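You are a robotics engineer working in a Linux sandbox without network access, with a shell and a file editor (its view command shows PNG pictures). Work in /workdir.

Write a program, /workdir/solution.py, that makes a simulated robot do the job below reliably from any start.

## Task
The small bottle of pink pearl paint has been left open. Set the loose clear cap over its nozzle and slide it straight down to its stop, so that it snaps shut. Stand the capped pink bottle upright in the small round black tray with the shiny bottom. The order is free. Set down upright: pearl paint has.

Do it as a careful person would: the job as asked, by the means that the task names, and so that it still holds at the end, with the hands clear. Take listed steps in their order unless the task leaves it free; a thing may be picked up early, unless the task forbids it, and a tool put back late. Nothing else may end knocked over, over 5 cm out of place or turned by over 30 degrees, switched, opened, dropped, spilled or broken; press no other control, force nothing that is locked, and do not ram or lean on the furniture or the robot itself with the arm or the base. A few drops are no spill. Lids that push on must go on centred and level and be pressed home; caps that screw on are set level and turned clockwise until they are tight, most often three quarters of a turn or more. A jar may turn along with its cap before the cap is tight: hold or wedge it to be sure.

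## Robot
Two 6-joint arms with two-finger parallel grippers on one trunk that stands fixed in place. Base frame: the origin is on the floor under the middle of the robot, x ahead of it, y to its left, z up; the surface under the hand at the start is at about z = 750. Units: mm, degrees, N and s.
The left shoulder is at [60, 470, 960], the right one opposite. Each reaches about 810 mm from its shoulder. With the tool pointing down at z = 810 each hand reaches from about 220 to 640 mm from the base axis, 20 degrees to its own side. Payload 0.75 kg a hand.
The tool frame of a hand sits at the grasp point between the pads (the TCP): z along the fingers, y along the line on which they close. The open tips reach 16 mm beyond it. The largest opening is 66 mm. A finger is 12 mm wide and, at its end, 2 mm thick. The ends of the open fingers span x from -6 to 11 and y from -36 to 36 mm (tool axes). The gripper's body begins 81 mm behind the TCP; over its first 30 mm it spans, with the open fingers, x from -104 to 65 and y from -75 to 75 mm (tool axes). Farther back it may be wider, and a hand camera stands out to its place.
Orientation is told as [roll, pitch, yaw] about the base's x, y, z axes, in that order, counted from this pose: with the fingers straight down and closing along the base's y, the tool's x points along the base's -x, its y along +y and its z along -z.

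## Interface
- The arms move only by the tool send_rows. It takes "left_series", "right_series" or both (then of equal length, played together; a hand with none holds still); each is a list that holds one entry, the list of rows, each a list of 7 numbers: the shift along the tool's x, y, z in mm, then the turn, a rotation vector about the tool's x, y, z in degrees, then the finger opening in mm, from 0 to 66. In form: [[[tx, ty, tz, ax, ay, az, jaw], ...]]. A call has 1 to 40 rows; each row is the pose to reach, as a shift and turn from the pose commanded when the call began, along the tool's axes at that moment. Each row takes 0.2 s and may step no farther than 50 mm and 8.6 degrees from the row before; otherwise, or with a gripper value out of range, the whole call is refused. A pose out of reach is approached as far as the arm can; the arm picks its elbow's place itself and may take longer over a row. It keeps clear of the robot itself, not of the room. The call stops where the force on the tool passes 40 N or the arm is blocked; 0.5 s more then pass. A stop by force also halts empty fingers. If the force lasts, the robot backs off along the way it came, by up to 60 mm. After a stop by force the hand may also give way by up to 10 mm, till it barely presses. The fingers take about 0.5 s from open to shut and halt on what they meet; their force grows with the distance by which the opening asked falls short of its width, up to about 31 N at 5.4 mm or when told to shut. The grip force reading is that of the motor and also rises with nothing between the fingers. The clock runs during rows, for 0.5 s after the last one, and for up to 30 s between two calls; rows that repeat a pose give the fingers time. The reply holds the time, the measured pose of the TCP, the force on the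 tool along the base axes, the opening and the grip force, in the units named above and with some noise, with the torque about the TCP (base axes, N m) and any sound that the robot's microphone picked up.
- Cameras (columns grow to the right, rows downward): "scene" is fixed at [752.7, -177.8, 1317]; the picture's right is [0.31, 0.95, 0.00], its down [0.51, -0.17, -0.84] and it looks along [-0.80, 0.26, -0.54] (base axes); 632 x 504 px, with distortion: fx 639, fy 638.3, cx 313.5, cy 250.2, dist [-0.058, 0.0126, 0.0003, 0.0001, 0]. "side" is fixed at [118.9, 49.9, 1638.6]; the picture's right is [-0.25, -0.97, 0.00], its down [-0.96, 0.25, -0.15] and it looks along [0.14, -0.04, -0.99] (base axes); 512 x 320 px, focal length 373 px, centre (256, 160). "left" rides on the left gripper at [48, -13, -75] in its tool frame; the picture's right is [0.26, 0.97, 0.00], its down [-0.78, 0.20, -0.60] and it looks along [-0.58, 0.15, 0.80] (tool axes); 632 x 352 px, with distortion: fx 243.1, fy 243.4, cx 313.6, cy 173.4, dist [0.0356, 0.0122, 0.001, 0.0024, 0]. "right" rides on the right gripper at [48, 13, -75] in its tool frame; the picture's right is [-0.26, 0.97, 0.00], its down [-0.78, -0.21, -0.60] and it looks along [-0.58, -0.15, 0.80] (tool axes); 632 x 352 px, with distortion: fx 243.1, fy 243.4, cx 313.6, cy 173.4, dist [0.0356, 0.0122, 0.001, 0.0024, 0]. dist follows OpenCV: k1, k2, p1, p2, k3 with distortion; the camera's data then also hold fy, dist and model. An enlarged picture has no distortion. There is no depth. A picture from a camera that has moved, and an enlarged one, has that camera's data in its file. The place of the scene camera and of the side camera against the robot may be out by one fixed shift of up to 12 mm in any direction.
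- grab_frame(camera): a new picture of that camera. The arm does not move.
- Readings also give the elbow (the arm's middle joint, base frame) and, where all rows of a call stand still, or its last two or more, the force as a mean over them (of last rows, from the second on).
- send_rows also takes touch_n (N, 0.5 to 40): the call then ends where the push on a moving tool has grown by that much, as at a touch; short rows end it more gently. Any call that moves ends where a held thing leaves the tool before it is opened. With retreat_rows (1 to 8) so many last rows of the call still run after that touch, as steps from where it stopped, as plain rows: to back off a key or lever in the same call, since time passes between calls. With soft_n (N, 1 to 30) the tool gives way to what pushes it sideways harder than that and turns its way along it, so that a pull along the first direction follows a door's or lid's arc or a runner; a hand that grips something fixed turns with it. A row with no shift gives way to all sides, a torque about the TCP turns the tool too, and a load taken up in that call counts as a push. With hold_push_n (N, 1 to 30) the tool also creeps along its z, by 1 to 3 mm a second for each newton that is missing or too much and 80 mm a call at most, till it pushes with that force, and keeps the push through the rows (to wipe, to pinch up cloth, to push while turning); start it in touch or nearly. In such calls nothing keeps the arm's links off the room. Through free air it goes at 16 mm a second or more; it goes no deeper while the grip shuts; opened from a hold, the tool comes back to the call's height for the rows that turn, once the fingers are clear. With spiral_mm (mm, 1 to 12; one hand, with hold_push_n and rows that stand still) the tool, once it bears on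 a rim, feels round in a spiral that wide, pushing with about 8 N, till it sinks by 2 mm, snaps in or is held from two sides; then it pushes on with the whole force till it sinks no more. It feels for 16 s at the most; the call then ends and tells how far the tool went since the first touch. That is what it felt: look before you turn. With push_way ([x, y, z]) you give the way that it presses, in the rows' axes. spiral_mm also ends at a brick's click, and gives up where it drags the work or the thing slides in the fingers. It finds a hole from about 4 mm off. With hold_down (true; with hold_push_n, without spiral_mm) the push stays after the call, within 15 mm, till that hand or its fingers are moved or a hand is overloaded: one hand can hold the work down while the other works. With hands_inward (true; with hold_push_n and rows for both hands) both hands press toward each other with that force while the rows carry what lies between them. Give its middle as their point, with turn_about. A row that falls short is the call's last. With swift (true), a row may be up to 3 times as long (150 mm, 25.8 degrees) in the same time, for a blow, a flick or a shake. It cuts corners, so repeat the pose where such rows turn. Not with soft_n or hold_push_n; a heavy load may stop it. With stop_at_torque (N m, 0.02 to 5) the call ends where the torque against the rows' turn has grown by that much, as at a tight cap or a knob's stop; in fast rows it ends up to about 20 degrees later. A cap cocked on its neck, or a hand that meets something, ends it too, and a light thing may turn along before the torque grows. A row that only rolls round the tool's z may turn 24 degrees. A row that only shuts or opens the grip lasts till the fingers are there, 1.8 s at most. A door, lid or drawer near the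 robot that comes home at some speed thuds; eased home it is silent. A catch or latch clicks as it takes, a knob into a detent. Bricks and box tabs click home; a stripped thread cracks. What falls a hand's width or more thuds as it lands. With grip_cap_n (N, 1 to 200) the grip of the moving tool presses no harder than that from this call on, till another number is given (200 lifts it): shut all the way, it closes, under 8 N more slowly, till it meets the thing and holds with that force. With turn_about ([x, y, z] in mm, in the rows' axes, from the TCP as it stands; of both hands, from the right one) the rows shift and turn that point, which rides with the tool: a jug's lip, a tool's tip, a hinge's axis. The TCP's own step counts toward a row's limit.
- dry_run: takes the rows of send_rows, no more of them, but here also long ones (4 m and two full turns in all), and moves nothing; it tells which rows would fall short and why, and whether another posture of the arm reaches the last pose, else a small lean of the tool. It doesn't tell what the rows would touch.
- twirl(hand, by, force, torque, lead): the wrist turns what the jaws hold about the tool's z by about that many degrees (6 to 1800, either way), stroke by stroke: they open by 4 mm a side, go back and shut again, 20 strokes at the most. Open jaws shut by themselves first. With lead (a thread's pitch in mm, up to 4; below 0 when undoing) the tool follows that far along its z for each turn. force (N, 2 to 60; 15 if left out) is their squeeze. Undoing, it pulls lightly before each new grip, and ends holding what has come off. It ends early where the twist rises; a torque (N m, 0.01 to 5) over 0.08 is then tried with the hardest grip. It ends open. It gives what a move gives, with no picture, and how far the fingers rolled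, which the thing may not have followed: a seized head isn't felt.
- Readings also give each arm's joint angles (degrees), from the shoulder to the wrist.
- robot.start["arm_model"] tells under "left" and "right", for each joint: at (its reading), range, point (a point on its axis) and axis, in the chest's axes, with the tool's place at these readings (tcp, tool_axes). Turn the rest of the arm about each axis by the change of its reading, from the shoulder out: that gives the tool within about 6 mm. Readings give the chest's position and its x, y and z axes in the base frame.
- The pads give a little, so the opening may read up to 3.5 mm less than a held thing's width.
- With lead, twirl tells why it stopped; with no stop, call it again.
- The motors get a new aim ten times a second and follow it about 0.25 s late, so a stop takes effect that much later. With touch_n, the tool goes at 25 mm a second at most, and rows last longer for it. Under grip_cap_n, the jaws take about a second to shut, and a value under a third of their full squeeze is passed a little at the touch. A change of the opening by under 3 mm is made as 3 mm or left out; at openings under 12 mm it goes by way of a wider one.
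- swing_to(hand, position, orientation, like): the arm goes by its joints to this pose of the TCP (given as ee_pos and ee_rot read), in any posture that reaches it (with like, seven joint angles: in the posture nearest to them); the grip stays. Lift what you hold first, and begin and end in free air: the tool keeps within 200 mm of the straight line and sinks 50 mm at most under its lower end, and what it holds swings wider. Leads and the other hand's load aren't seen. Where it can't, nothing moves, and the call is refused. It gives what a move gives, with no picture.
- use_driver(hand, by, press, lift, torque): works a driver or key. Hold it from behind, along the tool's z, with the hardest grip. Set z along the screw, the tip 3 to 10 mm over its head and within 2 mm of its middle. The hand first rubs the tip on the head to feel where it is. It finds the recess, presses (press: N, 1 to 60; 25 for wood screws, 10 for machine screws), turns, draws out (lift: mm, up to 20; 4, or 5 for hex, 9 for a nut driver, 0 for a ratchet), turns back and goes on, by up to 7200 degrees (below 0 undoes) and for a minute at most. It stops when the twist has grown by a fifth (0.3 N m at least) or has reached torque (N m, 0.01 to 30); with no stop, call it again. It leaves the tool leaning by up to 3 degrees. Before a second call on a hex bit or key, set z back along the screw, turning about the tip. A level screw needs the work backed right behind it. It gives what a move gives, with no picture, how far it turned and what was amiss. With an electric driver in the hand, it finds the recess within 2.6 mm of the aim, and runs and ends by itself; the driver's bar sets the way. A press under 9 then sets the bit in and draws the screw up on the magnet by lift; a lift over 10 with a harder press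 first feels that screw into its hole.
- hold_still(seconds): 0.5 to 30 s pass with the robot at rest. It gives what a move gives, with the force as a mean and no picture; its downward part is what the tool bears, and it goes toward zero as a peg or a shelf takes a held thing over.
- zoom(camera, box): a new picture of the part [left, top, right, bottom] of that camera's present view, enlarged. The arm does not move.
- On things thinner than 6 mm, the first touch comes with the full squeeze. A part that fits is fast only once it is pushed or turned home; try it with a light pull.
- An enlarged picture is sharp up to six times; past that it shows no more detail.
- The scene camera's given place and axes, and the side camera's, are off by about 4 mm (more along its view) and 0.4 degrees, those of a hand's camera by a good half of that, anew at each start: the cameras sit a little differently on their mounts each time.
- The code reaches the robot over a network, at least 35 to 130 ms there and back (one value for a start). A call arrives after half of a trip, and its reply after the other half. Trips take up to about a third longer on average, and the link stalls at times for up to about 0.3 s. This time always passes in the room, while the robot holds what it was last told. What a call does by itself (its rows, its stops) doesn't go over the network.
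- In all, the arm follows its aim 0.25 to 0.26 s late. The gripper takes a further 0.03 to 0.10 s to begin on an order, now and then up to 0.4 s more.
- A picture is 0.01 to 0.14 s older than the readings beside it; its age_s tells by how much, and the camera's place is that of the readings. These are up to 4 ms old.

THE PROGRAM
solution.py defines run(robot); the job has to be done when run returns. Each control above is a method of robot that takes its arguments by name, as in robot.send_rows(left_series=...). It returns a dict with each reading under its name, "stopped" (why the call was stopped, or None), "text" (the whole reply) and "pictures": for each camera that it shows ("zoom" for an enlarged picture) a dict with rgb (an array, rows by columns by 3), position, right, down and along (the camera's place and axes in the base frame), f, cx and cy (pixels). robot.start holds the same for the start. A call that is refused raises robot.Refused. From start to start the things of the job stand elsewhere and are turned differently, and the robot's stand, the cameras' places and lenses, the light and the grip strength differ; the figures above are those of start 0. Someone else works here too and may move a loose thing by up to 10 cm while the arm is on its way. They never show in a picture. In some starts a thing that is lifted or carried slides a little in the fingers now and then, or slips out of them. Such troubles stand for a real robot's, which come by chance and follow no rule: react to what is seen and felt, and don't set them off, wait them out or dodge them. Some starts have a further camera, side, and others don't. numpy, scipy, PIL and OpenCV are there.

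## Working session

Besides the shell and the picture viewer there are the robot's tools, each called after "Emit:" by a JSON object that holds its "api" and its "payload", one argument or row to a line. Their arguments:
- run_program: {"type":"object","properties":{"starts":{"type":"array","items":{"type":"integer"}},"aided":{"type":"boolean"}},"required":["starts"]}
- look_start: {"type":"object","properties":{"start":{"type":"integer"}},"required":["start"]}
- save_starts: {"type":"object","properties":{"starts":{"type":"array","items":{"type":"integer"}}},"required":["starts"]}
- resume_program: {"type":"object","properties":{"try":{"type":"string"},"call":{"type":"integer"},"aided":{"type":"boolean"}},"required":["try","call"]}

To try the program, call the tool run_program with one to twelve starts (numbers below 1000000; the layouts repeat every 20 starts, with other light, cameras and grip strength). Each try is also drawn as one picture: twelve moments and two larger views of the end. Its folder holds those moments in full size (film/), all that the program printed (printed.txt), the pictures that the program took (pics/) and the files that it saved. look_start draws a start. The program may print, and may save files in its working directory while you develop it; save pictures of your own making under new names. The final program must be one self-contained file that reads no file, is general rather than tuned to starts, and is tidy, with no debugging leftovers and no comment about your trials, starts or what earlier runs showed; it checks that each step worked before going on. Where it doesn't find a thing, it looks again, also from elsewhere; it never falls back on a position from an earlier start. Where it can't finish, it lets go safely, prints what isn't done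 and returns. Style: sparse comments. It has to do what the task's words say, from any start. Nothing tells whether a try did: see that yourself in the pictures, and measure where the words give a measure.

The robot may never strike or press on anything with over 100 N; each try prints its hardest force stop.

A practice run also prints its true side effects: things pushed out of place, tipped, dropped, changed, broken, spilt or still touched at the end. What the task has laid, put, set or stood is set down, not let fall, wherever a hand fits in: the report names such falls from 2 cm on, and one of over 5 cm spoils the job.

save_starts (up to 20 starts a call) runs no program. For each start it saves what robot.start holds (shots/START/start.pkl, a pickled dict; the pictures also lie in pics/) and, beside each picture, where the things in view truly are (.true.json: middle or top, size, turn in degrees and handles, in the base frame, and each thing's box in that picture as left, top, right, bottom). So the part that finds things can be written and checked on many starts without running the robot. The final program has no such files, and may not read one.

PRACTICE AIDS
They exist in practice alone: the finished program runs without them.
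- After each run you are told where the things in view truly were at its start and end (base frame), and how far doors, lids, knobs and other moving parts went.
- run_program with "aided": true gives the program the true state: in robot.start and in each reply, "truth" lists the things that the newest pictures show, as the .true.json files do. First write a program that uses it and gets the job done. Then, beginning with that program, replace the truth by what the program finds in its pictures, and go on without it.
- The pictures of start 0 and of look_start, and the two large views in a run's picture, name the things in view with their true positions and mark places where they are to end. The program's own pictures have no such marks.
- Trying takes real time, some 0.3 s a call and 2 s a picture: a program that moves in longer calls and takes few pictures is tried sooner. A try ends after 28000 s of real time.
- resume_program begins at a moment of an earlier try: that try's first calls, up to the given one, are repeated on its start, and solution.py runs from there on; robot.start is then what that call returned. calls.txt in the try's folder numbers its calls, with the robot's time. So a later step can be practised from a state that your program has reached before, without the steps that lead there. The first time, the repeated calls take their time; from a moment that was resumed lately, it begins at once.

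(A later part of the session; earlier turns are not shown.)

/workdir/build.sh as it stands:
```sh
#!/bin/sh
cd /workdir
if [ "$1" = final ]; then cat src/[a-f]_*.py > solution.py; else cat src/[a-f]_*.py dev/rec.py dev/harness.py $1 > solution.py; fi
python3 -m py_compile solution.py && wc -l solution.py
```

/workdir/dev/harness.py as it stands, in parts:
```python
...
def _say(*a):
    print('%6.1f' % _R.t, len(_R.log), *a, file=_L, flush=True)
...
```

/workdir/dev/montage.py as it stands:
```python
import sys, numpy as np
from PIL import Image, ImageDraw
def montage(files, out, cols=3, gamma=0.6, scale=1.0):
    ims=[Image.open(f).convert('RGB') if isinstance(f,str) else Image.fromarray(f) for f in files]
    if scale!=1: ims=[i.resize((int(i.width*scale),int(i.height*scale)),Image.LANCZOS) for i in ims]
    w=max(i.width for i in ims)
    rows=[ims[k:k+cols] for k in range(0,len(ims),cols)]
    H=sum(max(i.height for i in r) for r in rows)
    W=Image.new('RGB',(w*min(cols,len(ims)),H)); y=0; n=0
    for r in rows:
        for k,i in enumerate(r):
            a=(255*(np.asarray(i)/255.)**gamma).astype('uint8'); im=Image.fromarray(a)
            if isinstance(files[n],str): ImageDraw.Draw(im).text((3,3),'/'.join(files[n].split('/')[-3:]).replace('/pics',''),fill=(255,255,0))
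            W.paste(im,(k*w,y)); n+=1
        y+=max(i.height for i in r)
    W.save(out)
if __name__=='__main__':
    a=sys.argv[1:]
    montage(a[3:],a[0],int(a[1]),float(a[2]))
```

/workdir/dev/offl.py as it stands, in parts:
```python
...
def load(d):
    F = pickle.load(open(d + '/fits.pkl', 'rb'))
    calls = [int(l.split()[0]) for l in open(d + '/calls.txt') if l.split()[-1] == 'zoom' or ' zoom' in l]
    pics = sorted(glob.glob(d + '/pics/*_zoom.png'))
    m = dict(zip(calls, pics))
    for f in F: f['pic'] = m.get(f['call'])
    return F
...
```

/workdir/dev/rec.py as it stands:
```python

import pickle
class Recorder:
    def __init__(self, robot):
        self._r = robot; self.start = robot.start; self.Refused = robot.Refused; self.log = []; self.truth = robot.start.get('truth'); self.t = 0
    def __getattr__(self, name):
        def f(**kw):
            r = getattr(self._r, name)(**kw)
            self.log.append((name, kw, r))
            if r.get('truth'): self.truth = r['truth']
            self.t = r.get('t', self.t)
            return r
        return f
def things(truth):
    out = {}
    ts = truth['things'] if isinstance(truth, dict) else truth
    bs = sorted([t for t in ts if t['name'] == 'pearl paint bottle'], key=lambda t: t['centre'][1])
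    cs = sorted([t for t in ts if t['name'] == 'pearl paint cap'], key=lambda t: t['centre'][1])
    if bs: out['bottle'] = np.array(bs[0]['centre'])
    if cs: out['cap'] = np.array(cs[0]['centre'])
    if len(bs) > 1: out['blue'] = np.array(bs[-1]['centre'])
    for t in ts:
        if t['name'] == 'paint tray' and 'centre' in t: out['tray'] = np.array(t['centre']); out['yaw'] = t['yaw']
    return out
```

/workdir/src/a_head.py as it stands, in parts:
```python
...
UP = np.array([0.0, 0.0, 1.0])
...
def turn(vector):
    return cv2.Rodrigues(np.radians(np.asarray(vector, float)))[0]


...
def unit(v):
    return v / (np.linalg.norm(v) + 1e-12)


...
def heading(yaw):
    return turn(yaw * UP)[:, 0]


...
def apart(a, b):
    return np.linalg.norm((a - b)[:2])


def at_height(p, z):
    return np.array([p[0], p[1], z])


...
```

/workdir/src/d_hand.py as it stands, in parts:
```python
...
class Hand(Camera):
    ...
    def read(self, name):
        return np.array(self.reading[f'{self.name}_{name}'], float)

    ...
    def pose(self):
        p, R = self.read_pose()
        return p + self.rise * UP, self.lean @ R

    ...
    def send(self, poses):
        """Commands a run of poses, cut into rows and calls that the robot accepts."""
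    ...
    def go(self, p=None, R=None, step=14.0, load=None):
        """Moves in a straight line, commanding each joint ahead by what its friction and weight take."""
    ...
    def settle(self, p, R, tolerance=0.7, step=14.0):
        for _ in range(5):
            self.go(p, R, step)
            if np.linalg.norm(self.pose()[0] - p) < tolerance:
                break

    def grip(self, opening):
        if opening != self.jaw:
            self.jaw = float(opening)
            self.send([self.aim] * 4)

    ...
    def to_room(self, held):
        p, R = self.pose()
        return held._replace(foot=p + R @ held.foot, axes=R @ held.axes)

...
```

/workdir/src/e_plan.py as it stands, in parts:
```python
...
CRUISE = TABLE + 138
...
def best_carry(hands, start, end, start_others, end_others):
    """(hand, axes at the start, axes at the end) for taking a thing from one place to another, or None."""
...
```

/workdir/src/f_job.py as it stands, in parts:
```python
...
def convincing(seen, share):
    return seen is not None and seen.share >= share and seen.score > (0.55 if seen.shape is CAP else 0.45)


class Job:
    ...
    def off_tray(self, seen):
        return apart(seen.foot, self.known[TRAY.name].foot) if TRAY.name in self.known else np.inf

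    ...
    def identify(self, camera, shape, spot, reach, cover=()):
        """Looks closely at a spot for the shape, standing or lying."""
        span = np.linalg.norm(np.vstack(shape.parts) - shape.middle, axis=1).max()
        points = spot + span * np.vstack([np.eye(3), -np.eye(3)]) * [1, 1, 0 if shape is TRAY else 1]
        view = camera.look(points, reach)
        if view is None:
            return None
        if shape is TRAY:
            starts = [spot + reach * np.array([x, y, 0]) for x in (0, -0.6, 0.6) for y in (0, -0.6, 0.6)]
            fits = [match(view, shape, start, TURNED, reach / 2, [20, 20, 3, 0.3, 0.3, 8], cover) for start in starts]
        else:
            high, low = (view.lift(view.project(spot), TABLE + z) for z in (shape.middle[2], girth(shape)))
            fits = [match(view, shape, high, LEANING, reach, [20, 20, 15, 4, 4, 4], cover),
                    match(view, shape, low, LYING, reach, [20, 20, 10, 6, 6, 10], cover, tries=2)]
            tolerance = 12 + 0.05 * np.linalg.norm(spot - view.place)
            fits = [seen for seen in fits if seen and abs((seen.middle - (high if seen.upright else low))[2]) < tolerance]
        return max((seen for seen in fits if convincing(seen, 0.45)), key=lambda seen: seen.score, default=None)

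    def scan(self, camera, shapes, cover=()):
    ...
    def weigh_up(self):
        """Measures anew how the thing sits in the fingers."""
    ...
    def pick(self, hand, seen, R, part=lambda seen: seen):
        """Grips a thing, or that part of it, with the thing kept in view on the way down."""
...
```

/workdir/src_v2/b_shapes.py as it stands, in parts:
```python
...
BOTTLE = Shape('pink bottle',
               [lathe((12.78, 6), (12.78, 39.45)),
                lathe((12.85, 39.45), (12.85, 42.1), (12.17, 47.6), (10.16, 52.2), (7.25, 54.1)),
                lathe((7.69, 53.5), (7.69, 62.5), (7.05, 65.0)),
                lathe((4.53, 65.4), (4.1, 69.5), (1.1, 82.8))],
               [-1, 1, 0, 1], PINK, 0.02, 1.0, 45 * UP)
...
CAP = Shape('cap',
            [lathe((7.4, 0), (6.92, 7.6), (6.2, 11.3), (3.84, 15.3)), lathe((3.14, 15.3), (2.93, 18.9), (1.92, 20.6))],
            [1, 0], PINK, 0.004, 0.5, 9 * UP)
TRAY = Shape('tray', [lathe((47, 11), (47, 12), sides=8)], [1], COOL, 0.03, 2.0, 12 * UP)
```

```bash
cd /workdir && for s in 80 81; do grep -n -B14 -A6 "!! deliver" runs/021_start$s/log.txt | cut -c1-170; echo; done
```

```text
91- 112.4 83   fit 40 pink bottle weigh_up 0.49 0.90 foot [275.   97.5 766.2] axis [ 1.9 -3.  57.2]
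92- 112.4 83   fit 41 pink bottle weigh_up 0.58 0.90 foot [276.1  96.1 761. ] axis [ 1.4 -1.5 57.3]
93- 112.4 84   fit 42 tray identify 0.77 0.50 foot [257.7  93.4 746.9] axis [ 0.1  0.2 57.3]
94- 112.4 84 >> carry cap [272. 104. 860.] bottle [272. 104. 825.] tray [258.  97. 756.]
95- 114.5 85 go l [271.   97.9 821.5] err [ 0.1 -0.3  0.3] F [-0.3 -1.8 -5.4] jaw 24.0  
96- 114.5 86   fit 43 pink bottle kept 0.75 0.84 foot [271.1  99.6 783. ] axis [ 0.2  0.5 57.3]
97- 114.5 86   fit 44 pink bottle weigh_up 0.74 0.84 foot [271.1  99.6 783. ] axis [ 0.2  0.5 57.3]
98- 114.5 86   fit 45 pink bottle weigh_up 0.73 0.84 foot [271.1  99.5 782.9] axis [ 0.2  0.5 57.3]
99- 114.5 86   fit 46 pink bottle weigh_up 0.72 0.88 foot [271.4  99.2 781. ] axis [ 0.5 -0.1 57.3]
100- 114.5 86   fit 47 pink bottle weigh_up 0.59 0.91 foot [276.5  95.8 760.8] axis [ 0.8 -1.8 57.3]
101- 116.3 87 go l [258.   90.4 820.7] err [ 0.6 -1.1  2.2] F [-7.5 13.4  0.8] jaw 24.0  
102- 116.3 88   fit 48 pink bottle kept 0.77 0.86 foot [258.2  91.9 782.4] axis [-0.2  0.3 57.3]
103- 116.3 89   fit 49 tray identify 0.77 0.38 foot [258.1  93.4 747.4] axis [ 0.2  0.1 57.3]
104- 116.3 92   fit 50 tray identify 0.77 0.38 foot [258.1  93.4 747.3] axis [ 0.2  0.1 57.3]
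105: 116.3 95 !! deliver Setback the tray is no longer where it was
106- 116.3 95 >> recover cap [259.  96. 859.] bottle [259.  95. 825.] tray [258.  97. 756.]
107- 116.3 95 >> put_back cap [259.  96. 859.] bottle [259.  95. 825.] tray [258.  97. 756.]
108- 116.3 95 >> carry cap [259.  96. 859.] bottle [259.  95. 825.] tray [258.  97. 756.]
109- 119.6 96 go l [258.2  90.3 820.9] err [ 0.2 -0.1  0.2] F [ 1.6 -6.8 -1.7] jaw 24.0  
110- 119.6 97   fit 51 pink bottle kept 0.77 0.86 foot [258.4  91.7 782.5] axis [-0.2  0.3 57.3]
111- 119.6 97   fit 52 pink bottle weigh_up 0.77 0.86 foot [258.4  91.7 782.5] axis [-0.2  0.3 57.3]

96- 124.7 97   fit 33 pink bottle weigh_up 0.77 0.86 foot [319.1  62.8 780.3] axis [-0.5 -0.2 57.3]
97- 124.7 97   fit 34 pink bottle weigh_up 0.63 0.89 foot [320.4  61.7 773.4] axis [ 1.3 -1.5 57.3]
98- 124.7 97   fit 35 pink bottle weigh_up 0.28 0.95 foot [325.1  54.7 755.9] axis [-7.1  8.5 56.2]
99- 127.0 98 go l [356.4 100.1 818.2] err [-0.4 -0.1 -0.6] F [ 12.2 -14.8  -4.3] jaw 23.8  
100- 127.0 99   fit 36 pink bottle kept 0.77 0.86 foot [354.7 102.4 779.9] axis [-0.4 -0.2 57.3]
101- 127.0 99   fit 37 pink bottle weigh_up 0.77 0.86 foot [354.7 102.4 779.9] axis [-0.4 -0.2 57.3]
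102- 127.0 99   fit 38 pink bottle weigh_up 0.77 0.86 foot [354.7 102.4 779.8] axis [-0.4 -0.2 57.3]
103- 127.0 99   fit 39 pink bottle weigh_up 0.77 0.86 foot [354.7 102.3 779.4] axis [-0.3 -0.3 57.3]
104- 127.0 99   fit 40 pink bottle weigh_up 0.58 0.94 foot [360.3  98.9 758.1] axis [ 0.6 -1.6 57.3]
105- 129.3 100 go l [391.3 141.  818.1] err [-2.1  1.3 -0.2] F [ 7.9 -8.3 -6. ] jaw 23.8  
106- 129.3 101   fit 41 pink bottle kept 0.79 0.86 foot [389.2 142.6 779.9] axis [ 0.1 -0.2 57.3]
107- 131.5 102 go l [429.8 179.2 819.4] err [-0.3 -0.5  1.2] F [-11.4   8.1   1.8] jaw 23.8  
108- 131.5 103   fit 42 pink bottle kept 0.79 0.86 foot [428.1 180.4 781.1] axis [-0.2  0.1 57.3]
109- 131.5 104   fit 43 tray identify 0.75 0.38 foot [409.2 188.6 746.6] axis [-0.1  0.  57.3]
110: 131.5 108 !! deliver Setback the tray is no longer where it was
111- 131.5 108 >> recover cap [429. 176. 857.] bottle [429. 176. 822.] tray [411. 186. 756.]
112- 131.5 108 >> put_back cap [429. 176. 857.] bottle [429. 176. 822.] tray [411. 186. 756.]
113- 131.5 108 >> carry cap [429. 176. 857.] bottle [429. 176. 822.] tray [411. 186. 756.]
114- 134.2 109 go l [430.1 179.2 819.9] err [0.3 0.  0.5] F [ 4.9 -3.7 -1.3] jaw 23.8  
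115- 134.2 110   fit 44 pink bottle kept 0.80 0.86 foot [428.3 180.3 781.2] axis [-0.1  0.  57.3]
116- 136.1 111 go l [395.6 149.7 820. ] err [-0.5  0.   0.7] F [ 7.9 -6.4 -7.4] jaw 23.8  
```

```bash
cd /workdir && for d in runs/019* runs/020* runs/021*; do echo -n "$d: "; awk '/>> deliver/{f=1} f&&/tray identify/{printf "%s/%s ", $7,$8}' $d/log.txt; echo; done; python3 dev/montage.py pics/m.png 3 1.0 runs/021_start80/fit042.jpg runs/021_start80/fit049.jpg runs/021_start81/fit043.jpg
```

```text
runs/019_start65: 0.71/0.62 0.75/0.50 0.79/0.62 
runs/019_start67: 0.31/0.50 0.13/0.62 0.12/1.00 0.12/1.00 0.61/0.62 0.41/0.50 0.13/0.62 0.31/0.50 0.10/1.00 0.63/1.00 0.72/0.38 0.13/0.75 0.73/0.38 0.19/1.00 0.62/0.88 0.73/0.62 
runs/019_start69: 0.74/0.50 0.69/0.62 
runs/019_start70: 0.26/0.62 0.18/1.00 0.60/1.00 0.75/0.50 0.76/0.75 
runs/020_start72: 0.73/0.62 0.78/0.75 
runs/020_start73: 0.73/0.50 0.75/0.88 
runs/020_start74: 0.74/0.50 0.74/0.50 0.78/0.88 
runs/020_start75: 0.72/0.75 0.77/0.62 0.77/0.62 
runs/020_start76: 0.70/0.62 0.67/0.62 
runs/020_start77: 0.79/0.38 0.75/0.88 0.72/0.50 0.77/0.50 0.77/0.62 
runs/020_start78: 0.75/0.62 0.75/0.50 0.74/0.50 
runs/020_start79: 0.69/0.62 0.70/0.50 0.74/0.50 0.75/0.62 
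runs/021_start80: 0.77/0.50 0.77/0.38 0.77/0.38 0.75/1.00 0.77/0.50 0.77/0.38 0.77/0.38 0.68/0.88 0.78/0.50 0.76/0.50 0.79/0.75 
runs/021_start81: 0.75/0.38 0.74/0.50 0.77/0.50 0.71/0.50 0.76/0.38 0.75/0.50 0.75/0.88 
runs/021_start82: 0.71/0.75 0.78/0.50 0.78/0.62 
runs/021_start83: 0.75/0.50 0.71/0.75 
```

View /workdir/pics/m.png

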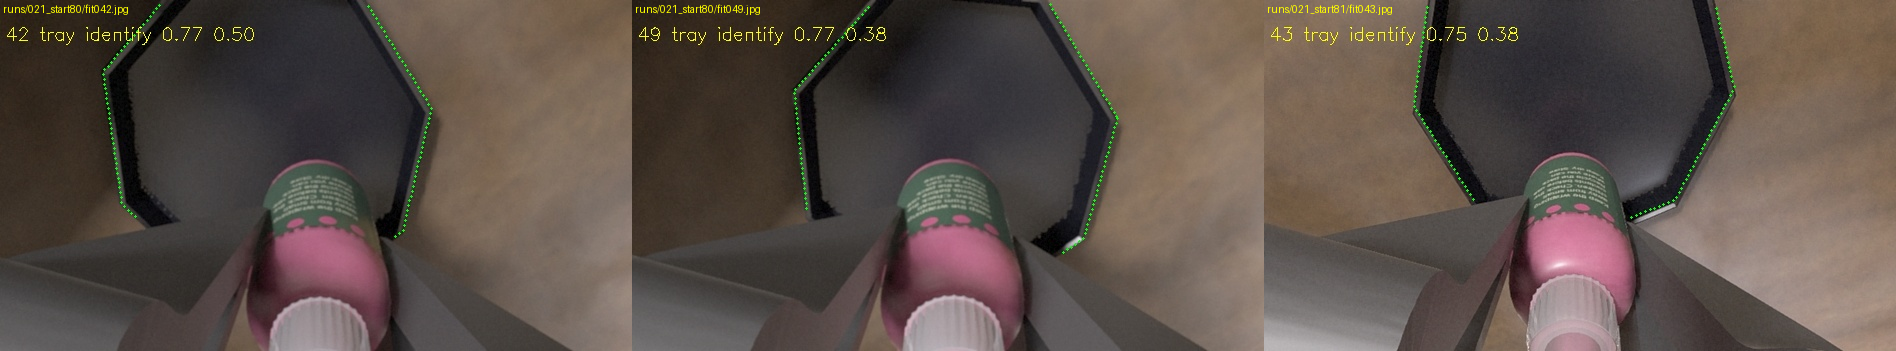

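```bash
cd /workdir && python3 - <<'EOF'
def sub(path, old, new):
    s=open(path).read(); assert s.count(old)==1,(path,old,s.count(old)); open(path,'w').write(s.replace(old,new))
sub('src/f_job.py','''        return max((seen for seen in fits if convincing(seen, 0.45)), key=lambda seen: seen.score, default=None)
''','''        fits = [seen for seen in fits if convincing(seen, 0.25 if shape is TRAY and cover else 0.45)]
        return max(fits, key=lambda seen: seen.score + (0.2 * seen.share if shape is TRAY else 0), default=None)
''')
EOF
cat > dev/hooks.py <<'EOF'
_init = Job.__init__
def _init2(self, robot):
    _init(self, robot)
    self.rng = np.random.default_rng(int(robot.start['pictures']['scene']['rgb'].sum()))
    self.todo = set(SCENARIO)
Job.__init__ = _init2
def _once(self, name):
    if name in self.todo:
        self.todo.discard(name); _say('## HOOK', name); print('HOOK', name); return True
def _shift(self, seen):
    for _ in range(100):
        s = seen._replace(foot=seen.foot + self.rng.uniform(50, 100) * heading(self.rng.uniform(0, 360)))
        if 230 < s.foot[0] < 500 and all(apart(s.foot, o.foot) > (70 if TRAY in (o.shape, s.shape) else 45) for o in self.others(seen.shape)): break
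    self.known[s.shape.name] = s; _say('## shift', s.shape.name, s.foot - seen.foot)
    return s
def _fumble(self, hand):
    hand.grip(hand.opening + 16); hand.send([hand.aim] * 4)
    p = hand.pose()[0]
    hand.go(p + (45 if hand.opening > 30 else 25) * UP, step=20)
    hand.grip(0)
_cap_bottle = Job.cap_bottle
def _cap_bottle2(self, cap, bottle):
    if _once(self, 'moved_cap'): cap = _shift(self, cap)
    if _once(self, 'moved_bottle'): bottle = _shift(self, bottle)
    return _cap_bottle(self, cap, bottle)
Job.cap_bottle = _cap_bottle2
_deliver = Job.deliver
def _deliver2(self, bottle, tray):
    if _once(self, 'moved_tray'): tray = _shift(self, tray)
    if _once(self, 'moved_bottle2'): bottle = _shift(self, bottle)
    if _once(self, 'tip_bottle'):
        others = self.others(BOTTLE)
        hand, R0, R = best_carry(self.hands, bottle, bottle, others, others)
        self.pick(hand, bottle, R0)
        hand.go(hand.pose()[0] + 14 * UP)
        T = turn(22 * heading(self.rng.uniform(0, 360)))
        p, R = hand.pose(); hand.go(p, T @ R)
        _fumble(self, hand)
        self.weigh_up()
    return _deliver(self, bottle, tray)
Job.deliver = _deliver2
_weigh = Job.weigh_up
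def _weigh2(self):
    hand, held, _ = self.load
    if held.shape is BOTTLE and self.off_tray(hand.to_room(held)) < 62 and _once(self, 'drop_rim'):
        tray = self.known[TRAY.name]; seen = hand.to_room(held)
        goal = at_height(tray.foot, seen.foot[2]) + self.rng.uniform(38, 52) * unit(at_height(seen.foot - tray.foot, 0))
        hand.settle(hand.pose()[0] + goal - seen.foot, hand.pose()[1], 2)
        _fumble(self, hand)
    return _weigh(self)
Job.weigh_up = _weigh2
_lift = Job.lift
def _lift2(self, hand, height=CRUISE):
    if self.load and self.load.held.shape is CAP and _once(self, 'drop_cap'):
        p, R = hand.pose()
        hand.go(p + 40 * UP); hand.go(p + 40 * UP + self.rng.uniform(0, 15) * heading(self.rng.uniform(0, 360)), turn(35 * heading(self.rng.uniform(0, 360))) @ R)
        _fumble(self, hand)
        self.weigh_up()
    return _lift(self, hand, height)
Job.lift = _lift2
_press = Job.press
def _press2(self, bottle, R):
    if _once(self, 'loose_cap'):
        hand = self.load.hand
        hand.go(hand.pose()[0] + 5 * UP)
        _fumble(self, hand)
        self.weigh_up()
    return _press(self, bottle, R)
Job.press = _press2
EOF
cat > hook.sh <<'EOF'
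#!/bin/sh
cd /workdir
(echo "SCENARIO = '$*'.split()"; cat dev/hooks.py) > dev/_h.py
./build.sh dev/_h.py
EOF
chmod +x hook.sh; ./hook.sh moved_cap moved_bottle moved_tray moved_bottle2 loose_cap
```

```text
1363 solution.py
```

Emit:
{"api": "run_program", "payload": {
  "starts": [84,85,86,87,88,89],
  "aided": true
}}

```text
start 84: the program ran to its end; ended at 203 s after 171 calls; force stops 0; side effects: none; picture: runs/022_start84/film.png
truly, at the start (base frame, mm): pearl paint bottle middle [237.0, 45.0, 791.0], turned 125.0 degrees; paint tray top [263.0, 162.0, 752.0], turned 19.0 degrees; pearl paint cap middle [320.0, -120.0, 760.0], turned -90.0 degrees; pearl paint cap middle [360.0, 250.0, 826.0], turned -90.0 degrees; pearl paint bottle middle [360.0, 250.0, 791.0], turned -90.0 degrees; chiffon rosette middle [417.0, -220.0, 755.0]; paint tray middle [263.0, 162.0, 756.0], turned 19.0 degrees; chiffon rosette middle [408.0, -281.0, 755.0]; sunflower card middle [558.0, -49.0, 751.0], turned -92.0 degrees; sealed kraft envelope middle [559.0, -61.0, 750.0], turned -92.0 degrees; paper pad middle [464.0, 296.0, 752.0], turned -109.0 degrees; right trim rosette middle [583.0, 26.0, 762.0]; middle trim rosette middle [571.0, 63.0, 761.0]; left trim rosette middle [561.0, 99.0, 760.0]; glitter glue cap middle [625.0, -255.0, 826.0], turned -102.0 degrees; card kit pack middle [512.0, 321.0, 756.0], turned -109.0 degrees
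truly, at the end (base frame, mm): pearl paint bottle middle [263.0, 161.0, 793.0], turned 149.0 degrees; paint tray top [263.0, 162.0, 752.0], turned 19.0 degrees; pearl paint cap middle [360.0, 250.0, 826.0], turned -90.0 degrees; pearl paint bottle middle [360.0, 250.0, 791.0], turned -90.0 degrees; pearl paint cap middle [263.0, 161.0, 827.0], turned -24.0 degrees; chiffon rosette middle [408.0, -281.0, 755.0]; punch lever middle [518.0, 475.0, 806.0], turned to -0.0 degrees (shut 0.0, open 20.0); paper pad middle [464.0, 296.0, 752.0], turned -109.0 degrees; chiffon rosette middle [417.0, -220.0, 755.0]; chiffon ribbon middle [412.0, -548.0, 750.0], its own corners [[384.0, -436.0, 750.0], [384.0, -658.0, 751.0], [434.0, -660.0, 750.0], [434.0, -438.0, 750.0]], 100% lying open; old card front middle [505.0, -365.0, 750.0], turned -94.0 degrees; card kit pack middle [512.0, 321.0, 756.0], turned -109.0 degrees; circle punch middle [485.0, 455.0, 775.0], turned -90.0 degrees; paint tray middle [263.0, 162.0, 756.0], turned 19.0 degrees; card strip middle [455.0, 565.0, 750.0], turned -86.0 degrees; cream rosette middle [586.0, 323.0, 767.0]
truly, parts that move: punch lever turns from 0 (shut) to 20 (open) degrees: -0 at the start, -0 to -0 on the way, -0 at the end; punch ram slides from 0 (shut) to 16 (open) mm: -0 at the start, -0 to -0 on the way, -0 at the end; front flap turns from 0 (shut) to 175 (open) degrees: -0 at the start, -0 to -0 on the way, -0 at the end
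HOOK moved_cap
HOOK moved_bottle
HOOK loose_cap
Setback: the cap has slipped out.
HOOK moved_tray
HOOK moved_bottle2
The pink bottle stands capped in the tray.

start 85: the program ran to its end; ended at 200 s after 165 calls; force stops 0; side effects: none; picture: runs/022_start85/film.png
truly, at the start (base frame, mm): pearl paint bottle middle [322.0, -58.0, 791.0], turned -75.0 degrees; paint tray top [319.0, 186.0, 752.0], turned -58.0 degrees; pearl paint cap middle [370.0, -120.0, 760.0], turned -90.0 degrees; chiffon rosette middle [466.0, -220.0, 755.0]; chiffon rosette middle [458.0, -281.0, 755.0]; pearl paint cap middle [410.0, 250.0, 826.0], turned -90.0 degrees; paint tray middle [319.0, 186.0, 756.0], turned -58.0 degrees; pearl paint bottle middle [410.0, 250.0, 791.0], turned -90.0 degrees; glitter glue cap middle [675.0, -255.0, 826.0], turned -102.0 degrees; old card front middle [555.0, -365.0, 750.0], turned -94.0 degrees; coloured pencil middle [628.0, -271.0, 753.0], turned -168.0 degrees; sealed kraft envelope middle [609.0, -61.0, 750.0], turned -92.0 degrees; sunflower card middle [608.0, -49.0, 751.0], turned -92.0 degrees; glitter glue bottle middle [675.0, -255.0, 791.0], turned -102.0 degrees; glitter glue cap middle [738.0, -275.0, 826.0], turned -102.0 degrees; right trim rosette middle [633.0, 25.0, 762.0]
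truly, at the end (base frame, mm): pearl paint bottle middle [320.0, 184.0, 793.0], turned -60.0 degrees; paint tray top [319.0, 186.0, 752.0], turned -58.0 degrees; pearl paint cap middle [410.0, 250.0, 826.0], turned -90.0 degrees; pearl paint cap middle [320.0, 184.0, 827.0], turned 165.0 degrees; pearl paint bottle middle [410.0, 250.0, 791.0], turned -90.0 degrees; chiffon rosette middle [458.0, -281.0, 755.0]; paint tray middle [319.0, 186.0, 756.0], turned -58.0 degrees; chiffon rosette middle [466.0, -220.0, 755.0]; paper pad middle [514.0, 296.0, 752.0], turned -110.0 degrees; chiffon ribbon middle [462.0, -548.0, 750.0], its own corners [[434.0, -436.0, 750.0], [434.0, -658.0, 751.0], [484.0, -661.0, 750.0], [484.0, -438.0, 750.0]], 100% lying open; punch lever middle [568.0, 475.0, 806.0], turned to -0.0 degrees (shut 0.0, open 20.0); old card front middle [555.0, -365.0, 750.0], turned -94.0 degrees; card kit pack middle [562.0, 321.0, 756.0], turned -110.0 degrees; circle punch middle [535.0, 455.0, 775.0], turned -90.0 degrees; card strip middle [505.0, 565.0, 750.0], turned -86.0 degrees; cream rosette middle [636.0, 323.0, 767.0]
truly, parts that move: punch lever turns from 0 (shut) to 20 (open) degrees: -0 at the start, -0 to -0 on the way, -0 at the end; punch ram slides from 0 (shut) to 16 (open) mm: -0 at the start, -0 to -0 on the way, -0 at the end; front flap turns from 0 (shut) to 175 (open) degrees: -0 at the start, -0 to -0 on the way, -0 at the end
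HOOK moved_cap
HOOK moved_bottle
HOOK loose_cap
Setback: the cap has slipped out.
HOOK moved_tray
HOOK moved_bottle2
The pink bottle stands capped in the tray.

start 86: the program ran to its end; ended at 169 s after 149 calls; force stops 0; side effects: none; picture: runs/022_start86/film.png
truly, at the start (base frame, mm): pearl paint bottle middle [379.0, -130.0, 791.0], turned 170.0 degrees; paint tray top [385.0, 12.0, 752.0], turned -94.0 degrees; pearl paint cap middle [410.0, 200.0, 826.0], turned -90.0 degrees; paint tray middle [385.0, 12.0, 756.0], turned -94.0 degrees; pearl paint bottle middle [410.0, 200.0, 791.0], turned -90.0 degrees; chiffon rosette middle [458.0, -331.0, 755.0]; old card front middle [555.0, -415.0, 750.0], turned -94.0 degrees; chiffon rosette middle [467.0, -270.0, 755.0]; pearl paint cap middle [370.0, -170.0, 760.0], turned -90.0 degrees; paper pad middle [514.0, 246.0, 752.0], turned -109.0 degrees; left trim rosette middle [611.0, 49.0, 760.0]; glitter glue cap middle [675.0, -305.0, 826.0], turned -102.0 degrees; chiffon ribbon middle [462.0, -598.0, 750.0], its own corners [[434.0, -486.0, 750.0], [434.0, -708.0, 751.0], [484.0, -710.0, 750.0], [484.0, -488.0, 750.0]], 100% lying open; middle trim rosette middle [621.0, 13.0, 761.0]; coloured pencil middle [628.0, -321.0, 753.0], turned -168.0 degrees; card blank middle [620.0, -535.0, 750.0], turned -87.0 degrees
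truly, at the end (base frame, mm): pearl paint bottle middle [387.0, 14.0, 793.0], turned 174.0 degrees; paint tray top [385.0, 12.0, 752.0], turned -94.0 degrees; pearl paint cap middle [410.0, 200.0, 826.0], turned -90.0 degrees; chiffon rosette middle [458.0, -331.0, 755.0]; pearl paint bottle middle [410.0, 200.0, 791.0], turned -90.0 degrees; chiffon rosette middle [467.0, -270.0, 755.0]; punch lever middle [568.0, 425.0, 806.0], turned to -0.0 degrees (shut 0.0, open 20.0); punch ram middle [565.0, 425.0, 786.0], slid to -0.0 (shut 0.0, open 16.0); card strip middle [505.0, 515.0, 750.0], turned -86.0 degrees; paper pad middle [514.0, 246.0, 752.0], turned -109.0 degrees; circle punch middle [535.0, 405.0, 775.0], turned -90.0 degrees; old card front middle [555.0, -415.0, 750.0], turned -94.0 degrees; chiffon ribbon middle [462.0, -598.0, 750.0], its own corners [[434.0, -486.0, 750.0], [434.0, -708.0, 751.0], [484.0, -710.0, 750.0], [484.0, -488.0, 750.0]], 100% lying open; card kit pack middle [562.0, 271.0, 756.0], turned -109.0 degrees; coloured pencil middle [628.0, -321.0, 753.0], turned -168.0 degrees; pearl paint cap middle [387.0, 14.0, 827.0], turned -130.0 degrees
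truly, parts that move: punch lever turns from 0 (shut) to 20 (open) degrees: -0 at the start, -0 to -0 on the way, -0 at the end; punch ram slides from 0 (shut) to 16 (open) mm: -0 at the start, -0 to -0 on the way, -0 at the end; front flap turns from 0 (shut) to 175 (open) degrees: -0 at the start, -0 to -0 on the way, -0 at the end
HOOK moved_cap
HOOK moved_bottle
HOOK loose_cap
Setback: the cap has slipped out.
HOOK moved_tray
HOOK moved_bottle2
The pink bottle stands capped in the tray.

start 87: the program ran to its end; ended at 194 s after 159 calls; force stops 0; side effects: none; picture: runs/022_start87/film.png
truly, at the start (base frame, mm): pearl paint bottle middle [332.0, -155.0, 791.0], turned -144.0 degrees; paint tray top [402.0, 21.0, 752.0], turned -24.0 degrees; paint tray middle [402.0, 21.0, 756.0], turned -24.0 degrees; pearl paint cap middle [410.0, 200.0, 826.0], turned -90.0 degrees; pearl paint cap middle [370.0, -170.0, 760.0], turned -90.0 degrees; pearl paint bottle middle [410.0, 200.0, 791.0], turned -90.0 degrees; chiffon rosette middle [458.0, -331.0, 755.0]; chiffon rosette middle [466.0, -270.0, 755.0]; left trim rosette middle [611.0, 49.0, 760.0]; middle trim rosette middle [621.0, 13.0, 761.0]; right trim rosette middle [633.0, -25.0, 762.0]; sunflower card middle [608.0, -99.0, 751.0], turned -92.0 degrees; sealed kraft envelope middle [609.0, -111.0, 750.0], turned -92.0 degrees; old card front middle [555.0, -415.0, 750.0], turned -94.0 degrees; paper pad middle [514.0, 246.0, 752.0], turned -110.0 degrees; front flap middle [672.0, 34.0, 760.0], turned to -0.0 degrees (shut 0.0, open 175.0)
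truly, at the end (base frame, mm): pearl paint bottle middle [404.0, 24.0, 793.0], turned -136.0 degrees; paint tray top [402.0, 21.0, 752.0], turned -24.0 degrees; pearl paint cap middle [410.0, 200.0, 826.0], turned -90.0 degrees; chiffon rosette middle [458.0, -331.0, 755.0]; pearl paint bottle middle [410.0, 200.0, 791.0], turned -90.0 degrees; chiffon rosette middle [466.0, -270.0, 755.0]; punch lever middle [568.0, 425.0, 806.0], turned to -0.0 degrees (shut 0.0, open 20.0); punch ram middle [565.0, 425.0, 786.0], slid to -0.0 (shut 0.0, open 16.0); card strip middle [505.0, 515.0, 750.0], turned -86.0 degrees; paper pad middle [514.0, 246.0, 752.0], turned -110.0 degrees; old card front middle [555.0, -415.0, 750.0], turned -94.0 degrees; circle punch middle [535.0, 405.0, 775.0], turned -90.0 degrees; chiffon ribbon middle [462.0, -598.0, 750.0], its own corners [[434.0, -486.0, 750.0], [434.0, -708.0, 751.0], [484.0, -711.0, 750.0], [484.0, -488.0, 750.0]], 100% lying open; card kit pack middle [562.0, 271.0, 756.0], turned -110.0 degrees; pearl paint cap middle [404.0, 24.0, 827.0], turned 116.0 degrees; coloured pencil middle [628.0, -321.0, 753.0], turned -168.0 degrees
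truly, parts that move: front flap turns from 0 (shut) to 175 (open) degrees: -0 at the start, -0 to -0 on the way, -0 at the end; punch lever turns from 0 (shut) to 20 (open) degrees: -0 at the start, -0 to -0 on the way, -0 at the end; punch ram slides from 0 (shut) to 16 (open) mm: -0 at the start, -0 to -0 on the way, -0 at the end
HOOK moved_cap
HOOK moved_bottle
HOOK loose_cap
Setback: the cap has slipped out.
HOOK moved_tray
HOOK moved_bottle2
The pink bottle stands capped in the tray.

start 88: the program ran to its end; ended at 199 s after 170 calls; force stops 0; side effects: none; picture: runs/022_start88/film.png
truly, at the start (base frame, mm): pearl paint bottle middle [274.0, -131.0, 791.0], turned 14.0 degrees; paint tray top [322.0, 66.0, 752.0], turned 20.0 degrees; old card front middle [505.0, -365.0, 750.0], turned -94.0 degrees; chiffon rosette middle [408.0, -281.0, 755.0]; chiffon ribbon middle [412.0, -548.0, 750.0], its own corners [[384.0, -436.0, 750.0], [384.0, -658.0, 751.0], [434.0, -661.0, 750.0], [434.0, -438.0, 750.0]], 100% lying open; paint tray middle [322.0, 66.0, 756.0], turned 20.0 degrees; card blank middle [570.0, -485.0, 750.0], turned -87.0 degrees; glitter glue cap middle [625.0, -255.0, 826.0], turned -102.0 degrees; pearl paint cap middle [360.0, 250.0, 826.0], turned -90.0 degrees; chiffon rosette middle [416.0, -220.0, 755.0]; coloured pencil middle [578.0, -271.0, 753.0], turned -168.0 degrees; pearl paint cap middle [320.0, -120.0, 760.0], turned -90.0 degrees; rubber stamp middle [530.0, -610.0, 763.0], turned -95.0 degrees; glitter glue cap middle [700.0, -335.0, 826.0], turned -102.0 degrees; glitter glue bottle middle [625.0, -255.0, 791.0], turned -102.0 degrees; crumpled paper scrap middle [469.0, -650.0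, 761.0]
truly, at the end (base frame, mm): pearl paint bottle middle [323.0, 63.0, 793.0], turned 15.0 degrees; paint tray top [322.0, 66.0, 752.0], turned 20.0 degrees; pearl paint cap middle [360.0, 250.0, 826.0], turned -90.0 degrees; pearl paint bottle middle [360.0, 250.0, 791.0], turned -90.0 degrees; chiffon rosette middle [408.0, -281.0, 755.0]; paper pad middle [464.0, 296.0, 752.0], turned -110.0 degrees; punch lever middle [518.0, 475.0, 806.0], turned to -0.0 degrees (shut 0.0, open 20.0); chiffon rosette middle [416.0, -220.0, 755.0]; chiffon ribbon middle [412.0, -548.0, 750.0], its own corners [[384.0, -436.0, 750.0], [384.0, -658.0, 751.0], [434.0, -661.0, 750.0], [434.0, -438.0, 750.0]], 100% lying open; old card front middle [505.0, -365.0, 750.0], turned -94.0 degrees; card kit pack middle [512.0, 321.0, 756.0], turned -110.0 degrees; circle punch middle [485.0, 455.0, 775.0], turned -90.0 degrees; card strip middle [455.0, 565.0, 750.0], turned -86.0 degrees; pearl paint cap middle [323.0, 63.0, 827.0], turned -102.0 degrees; cream rosette middle [586.0, 323.0, 767.0]; card blank middle [570.0, -485.0, 750.0], turned -87.0 degrees
truly, parts that move: punch lever turns from 0 (shut) to 20 (open) degrees: -0 at the start, -0 to -0 on the way, -0 at the end; punch ram slides from 0 (shut) to 16 (open) mm: -0 at the start, -0 to -0 on the way, -0 at the end; front flap turns from 0 (shut) to 175 (open) degrees: -0 at the start, -0 to -0 on the way, -0 at the end
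HOOK moved_cap
HOOK moved_bottle
HOOK loose_cap
Setback: the cap has slipped out.
HOOK moved_tray
HOOK moved_bottle2
The pink bottle stands capped in the tray.

start 89: the program ran to its end; ended at 254 s after 202 calls; force stops 0; side effects: none; picture: runs/022_start89/film.png
truly, at the start (base frame, mm): pearl paint bottle middle [360.0, -37.0, 791.0], turned -49.0 degrees; paint tray top [389.0, 102.0, 752.0], turned -54.0 degrees; pearl paint cap middle [410.0, 200.0, 826.0], turned -90.0 degrees; pearl paint bottle middle [410.0, 200.0, 791.0], turned -90.0 degrees; paint tray middle [389.0, 102.0, 756.0], turned -54.0 degrees; pearl paint cap middle [370.0, -170.0, 760.0], turned -90.0 degrees; paper pad middle [514.0, 246.0, 752.0], turned -110.0 degrees; chiffon rosette middle [466.0, -270.0, 755.0]; card kit pack middle [562.0, 271.0, 756.0], turned -110.0 degrees; chiffon rosette middle [458.0, -331.0, 755.0]; left trim rosette middle [611.0, 49.0, 760.0]; cream rosette middle [636.0, 273.0, 767.0]; middle trim rosette middle [621.0, 13.0, 761.0]; chipboard tag middle [660.0, 176.0, 756.0], turned -90.0 degrees; blush rosette middle [672.0, 240.0, 786.0]; powder jar lid middle [678.0, 230.0, 776.0], turned -90.0 degrees
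truly, at the end (base frame, mm): pearl paint bottle middle [390.0, 100.0, 793.0], turned -27.0 degrees; paint tray top [389.0, 102.0, 752.0], turned -54.0 degrees; pearl paint cap middle [410.0, 200.0, 826.0], turned -90.0 degrees; chiffon rosette middle [458.0, -331.0, 755.0]; pearl paint bottle middle [410.0, 200.0, 791.0], turned -90.0 degrees; chiffon rosette middle [466.0, -270.0, 755.0]; punch lever middle [568.0, 425.0, 806.0], turned to -0.0 degrees (shut 0.0, open 20.0); pearl paint cap middle [390.0, 100.0, 827.0], turned -43.0 degrees; card strip middle [505.0, 515.0, 750.0], turned -86.0 degrees; circle punch middle [535.0, 405.0, 775.0], turned -90.0 degrees; paper pad middle [514.0, 246.0, 752.0], turned -110.0 degrees; old card front middle [555.0, -415.0, 750.0], turned -94.0 degrees; chiffon ribbon middle [462.0, -598.0, 750.0], its own corners [[434.0, -486.0, 750.0], [434.0, -708.0, 751.0], [484.0, -711.0, 750.0], [484.0, -488.0, 750.0]], 100% lying open; card kit pack middle [562.0, 271.0, 756.0], turned -110.0 degrees; paint tray middle [389.0, 102.0, 756.0], turned -54.0 degrees; coloured pencil middle [628.0, -321.0, 753.0], turned -168.0 degrees
truly, parts that move: punch lever turns from 0 (shut) to 20 (open) degrees: -0 at the start, -0 to -0 on the way, -0 at the end; front flap turns from 0 (shut) to 175 (open) degrees: -0 at the start, -0 to -0 on the way, -0 at the end; punch ram slides from 0 (shut) to 16 (open) mm: -0 at the start, -0 to -0 on the way, -0 at the end
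HOOK moved_cap
HOOK moved_bottle
Setback: the pink bottle is no longer where it was.
HOOK loose_cap
Setback: the cap has slipped out.
HOOK moved_tray
HOOK moved_bottle2
The pink bottle stands capped in the tray.
```

```bash
cd /workdir && grep -n -B12 -A12 "!! cap_bottle" runs/022_start89/log.txt | head -40 | cut -c1-170; ./hook.sh drop_cap tip_bottle
```

```text
15-  20.5 19 ## HOOK moved_cap
16-  20.5 19 ## shift cap [ 43.2 -34.5   0. ]
17-  20.5 19 ## HOOK moved_bottle
18-  20.5 19 ## shift pink bottle [19.  66.2  0. ]
19-  20.5 19 >> cap_bottle cap [ 370. -170.  760.] bottle [360. -37. 791.] tray [389. 102. 756.]
20-  20.5 19 >> pick cap [ 370. -170.  760.] bottle [360. -37. 791.] tray [389. 102. 756.]
21-  27.8 21 go r [ 398.7 -225.5  887.3] err [-0.8  0.6 -0.7] F [-10.   -7.3   0.6] jaw 65.9  
22-  27.8 23   fit 10 cap identify 0.27 1.00 foot [ 412.5 -206.3  759.9] axis [-0.7  1.9 57.3]
23-  27.8 23   fit 11 cap identify 0.34 1.00 foot [ 415.3 -236.4  750.2] axis [-10.3  56.3   2.3]
24-  27.8 25   fit 12 cap identify 0.79 1.00 foot [ 367.4 -169.5  753.4] axis [ 1.6 -1.2 57.3]
25-  27.8 25   fit 13 cap identify 0.72 1.00 foot [ 366.2 -172.3  750.5] axis [18.  54.4  1.2]
26-  27.8 25 !! pick Replan 
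27:  27.8 25 !! cap_bottle Replan 
28-  27.8 25 >> cap_bottle cap [ 370. -170.  760.] bottle [360. -37. 791.]
29-  27.8 25 >> pick cap [ 370. -170.  760.] bottle [360. -37. 791.]
30-  31.2 26 go r [ 355.1 -188.   890.7] err [-1.1 -1.3  2.7] F [12.2  9.7 -4. ] jaw 65.9  
31-  31.2 28   fit 14 cap identify 0.82 1.00 foot [ 372.2 -174.5  750.3] axis [-0.8  0.  57.3]
32-  31.2 28   fit 15 cap identify 0.69 1.00 foot [ 380.3 -169.8  746.6] axis [-50.5 -27.   -2.9]
33-  34.8 30 go r [ 354.3 -189.7  887.4] err [-0.9 -0.9 -0.6] F [3.2 1.6 5.5] jaw 32.0  
34-  37.3 31 go r [ 364.9 -180.5  812.3] err [ 0.  -0.9  0.3] F [-9.3 -8.7  4.7] jaw 32.0  
35-  37.3 32   fit 16 cap track 0.84 1.00 foot [ 370.7 -173.3  750.3] axis [ 0.6  0.2 57.3]
36-  39.2 33 go r [ 372.  -174.3  770.7] err [ 0.7 -1.1  0.1] F [-9.4 -8.8  5.2] jaw 32.0  
37-  40.7 34 go r [ 371.7 -172.6  771.5] err [0.4 0.6 0.9] F [-5.7 -6.3  4.7] jaw 32.0  
38-  42.1 35 go r [ 371.1 -173.6  769.4] err [-0.2 -0.4 -1.2] F [2.1 2.3 5. ] jaw 32.0  
39-  43.5 36 go r [ 372.  -172.2  771.8] err [0.7 1.  1.2] F [ -1.2  -1.3 -10.3] jaw 32.0  
40-  45.0 37 go r [ 371.1 -173.4  770.7] err [-0.2 -0.2  0.1] F [ 8.8  8.2 -4.8] jaw 32.0  
41-  45.0 38   fit 17 cap track 0.84 1.00 foot [ 371.1 -173.2  750.3] axis [ 0.2  0.1 57.3]
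42-  49.4 40 go r [ 370.9 -174.2  889.3] err [-0.2 -0.7  1.3] F [-0.8  1.1 -9.6] jaw 11.5  
43-  53.0 41 go r [381.   19.4 877.7] err [-1.5 -0.  -4.1] F [-13.8 -23.7  -3. ] jaw 11.5  
44-  53.0 42   fit 18 pink bottle identify 0.05 1.00 foot [362.   38.2 747.4] axis [ 5.8 -1.3 57. ]
45-  53.0 42   fit 19 pink bottle identify 0.09 1.00 foot [354.5  42.3 768.2] axis [ 55.7 -13.2   2.7]
46:  53.0 44 !! cap_bottle Setback the pink bottle is no longer where it was
47-  53.0 44 >> recover cap [379.  23. 869.] bottle [360. -37. 791.] tray [389. 102. 756.]
48-  53.0 44 >> put_back cap [379.  23. 869.] bottle [360. -37. 791.] tray [389. 102. 756.]
49-  53.0 44 >> carry cap [379.  23. 869.] bottle [360. -37. 791.] tray [389. 102. 756.]
50-  55.1 45 go r [380.2  18.8 879. ] err [-0.8 -0.6 -3.6] F [-1.6 -1.7 -9.1] jaw 10.6  
51-  55.1 46   fit 20 cap kept 0.90 0.83 foot [380.9  19.  857.6] axis [-1.1 -0.7 57.3]
52-  55.1 46   fit 21 cap weigh_up 0.90 0.83 foot [380.9  19.  857.6] axis [-1.1 -0.7 57.3]
53-  55.1 46   fit 22 cap weigh_up 0.90 0.83 foot [381.   19.  857.6] axis [-1.1 -0.6 57.3]
54-  55.1 46   fit 23 cap weigh_up 0.90 0.83 foot [381.   19.  857.6] axis [-1.1 -0.6 57.3]
1363 solution.py
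```

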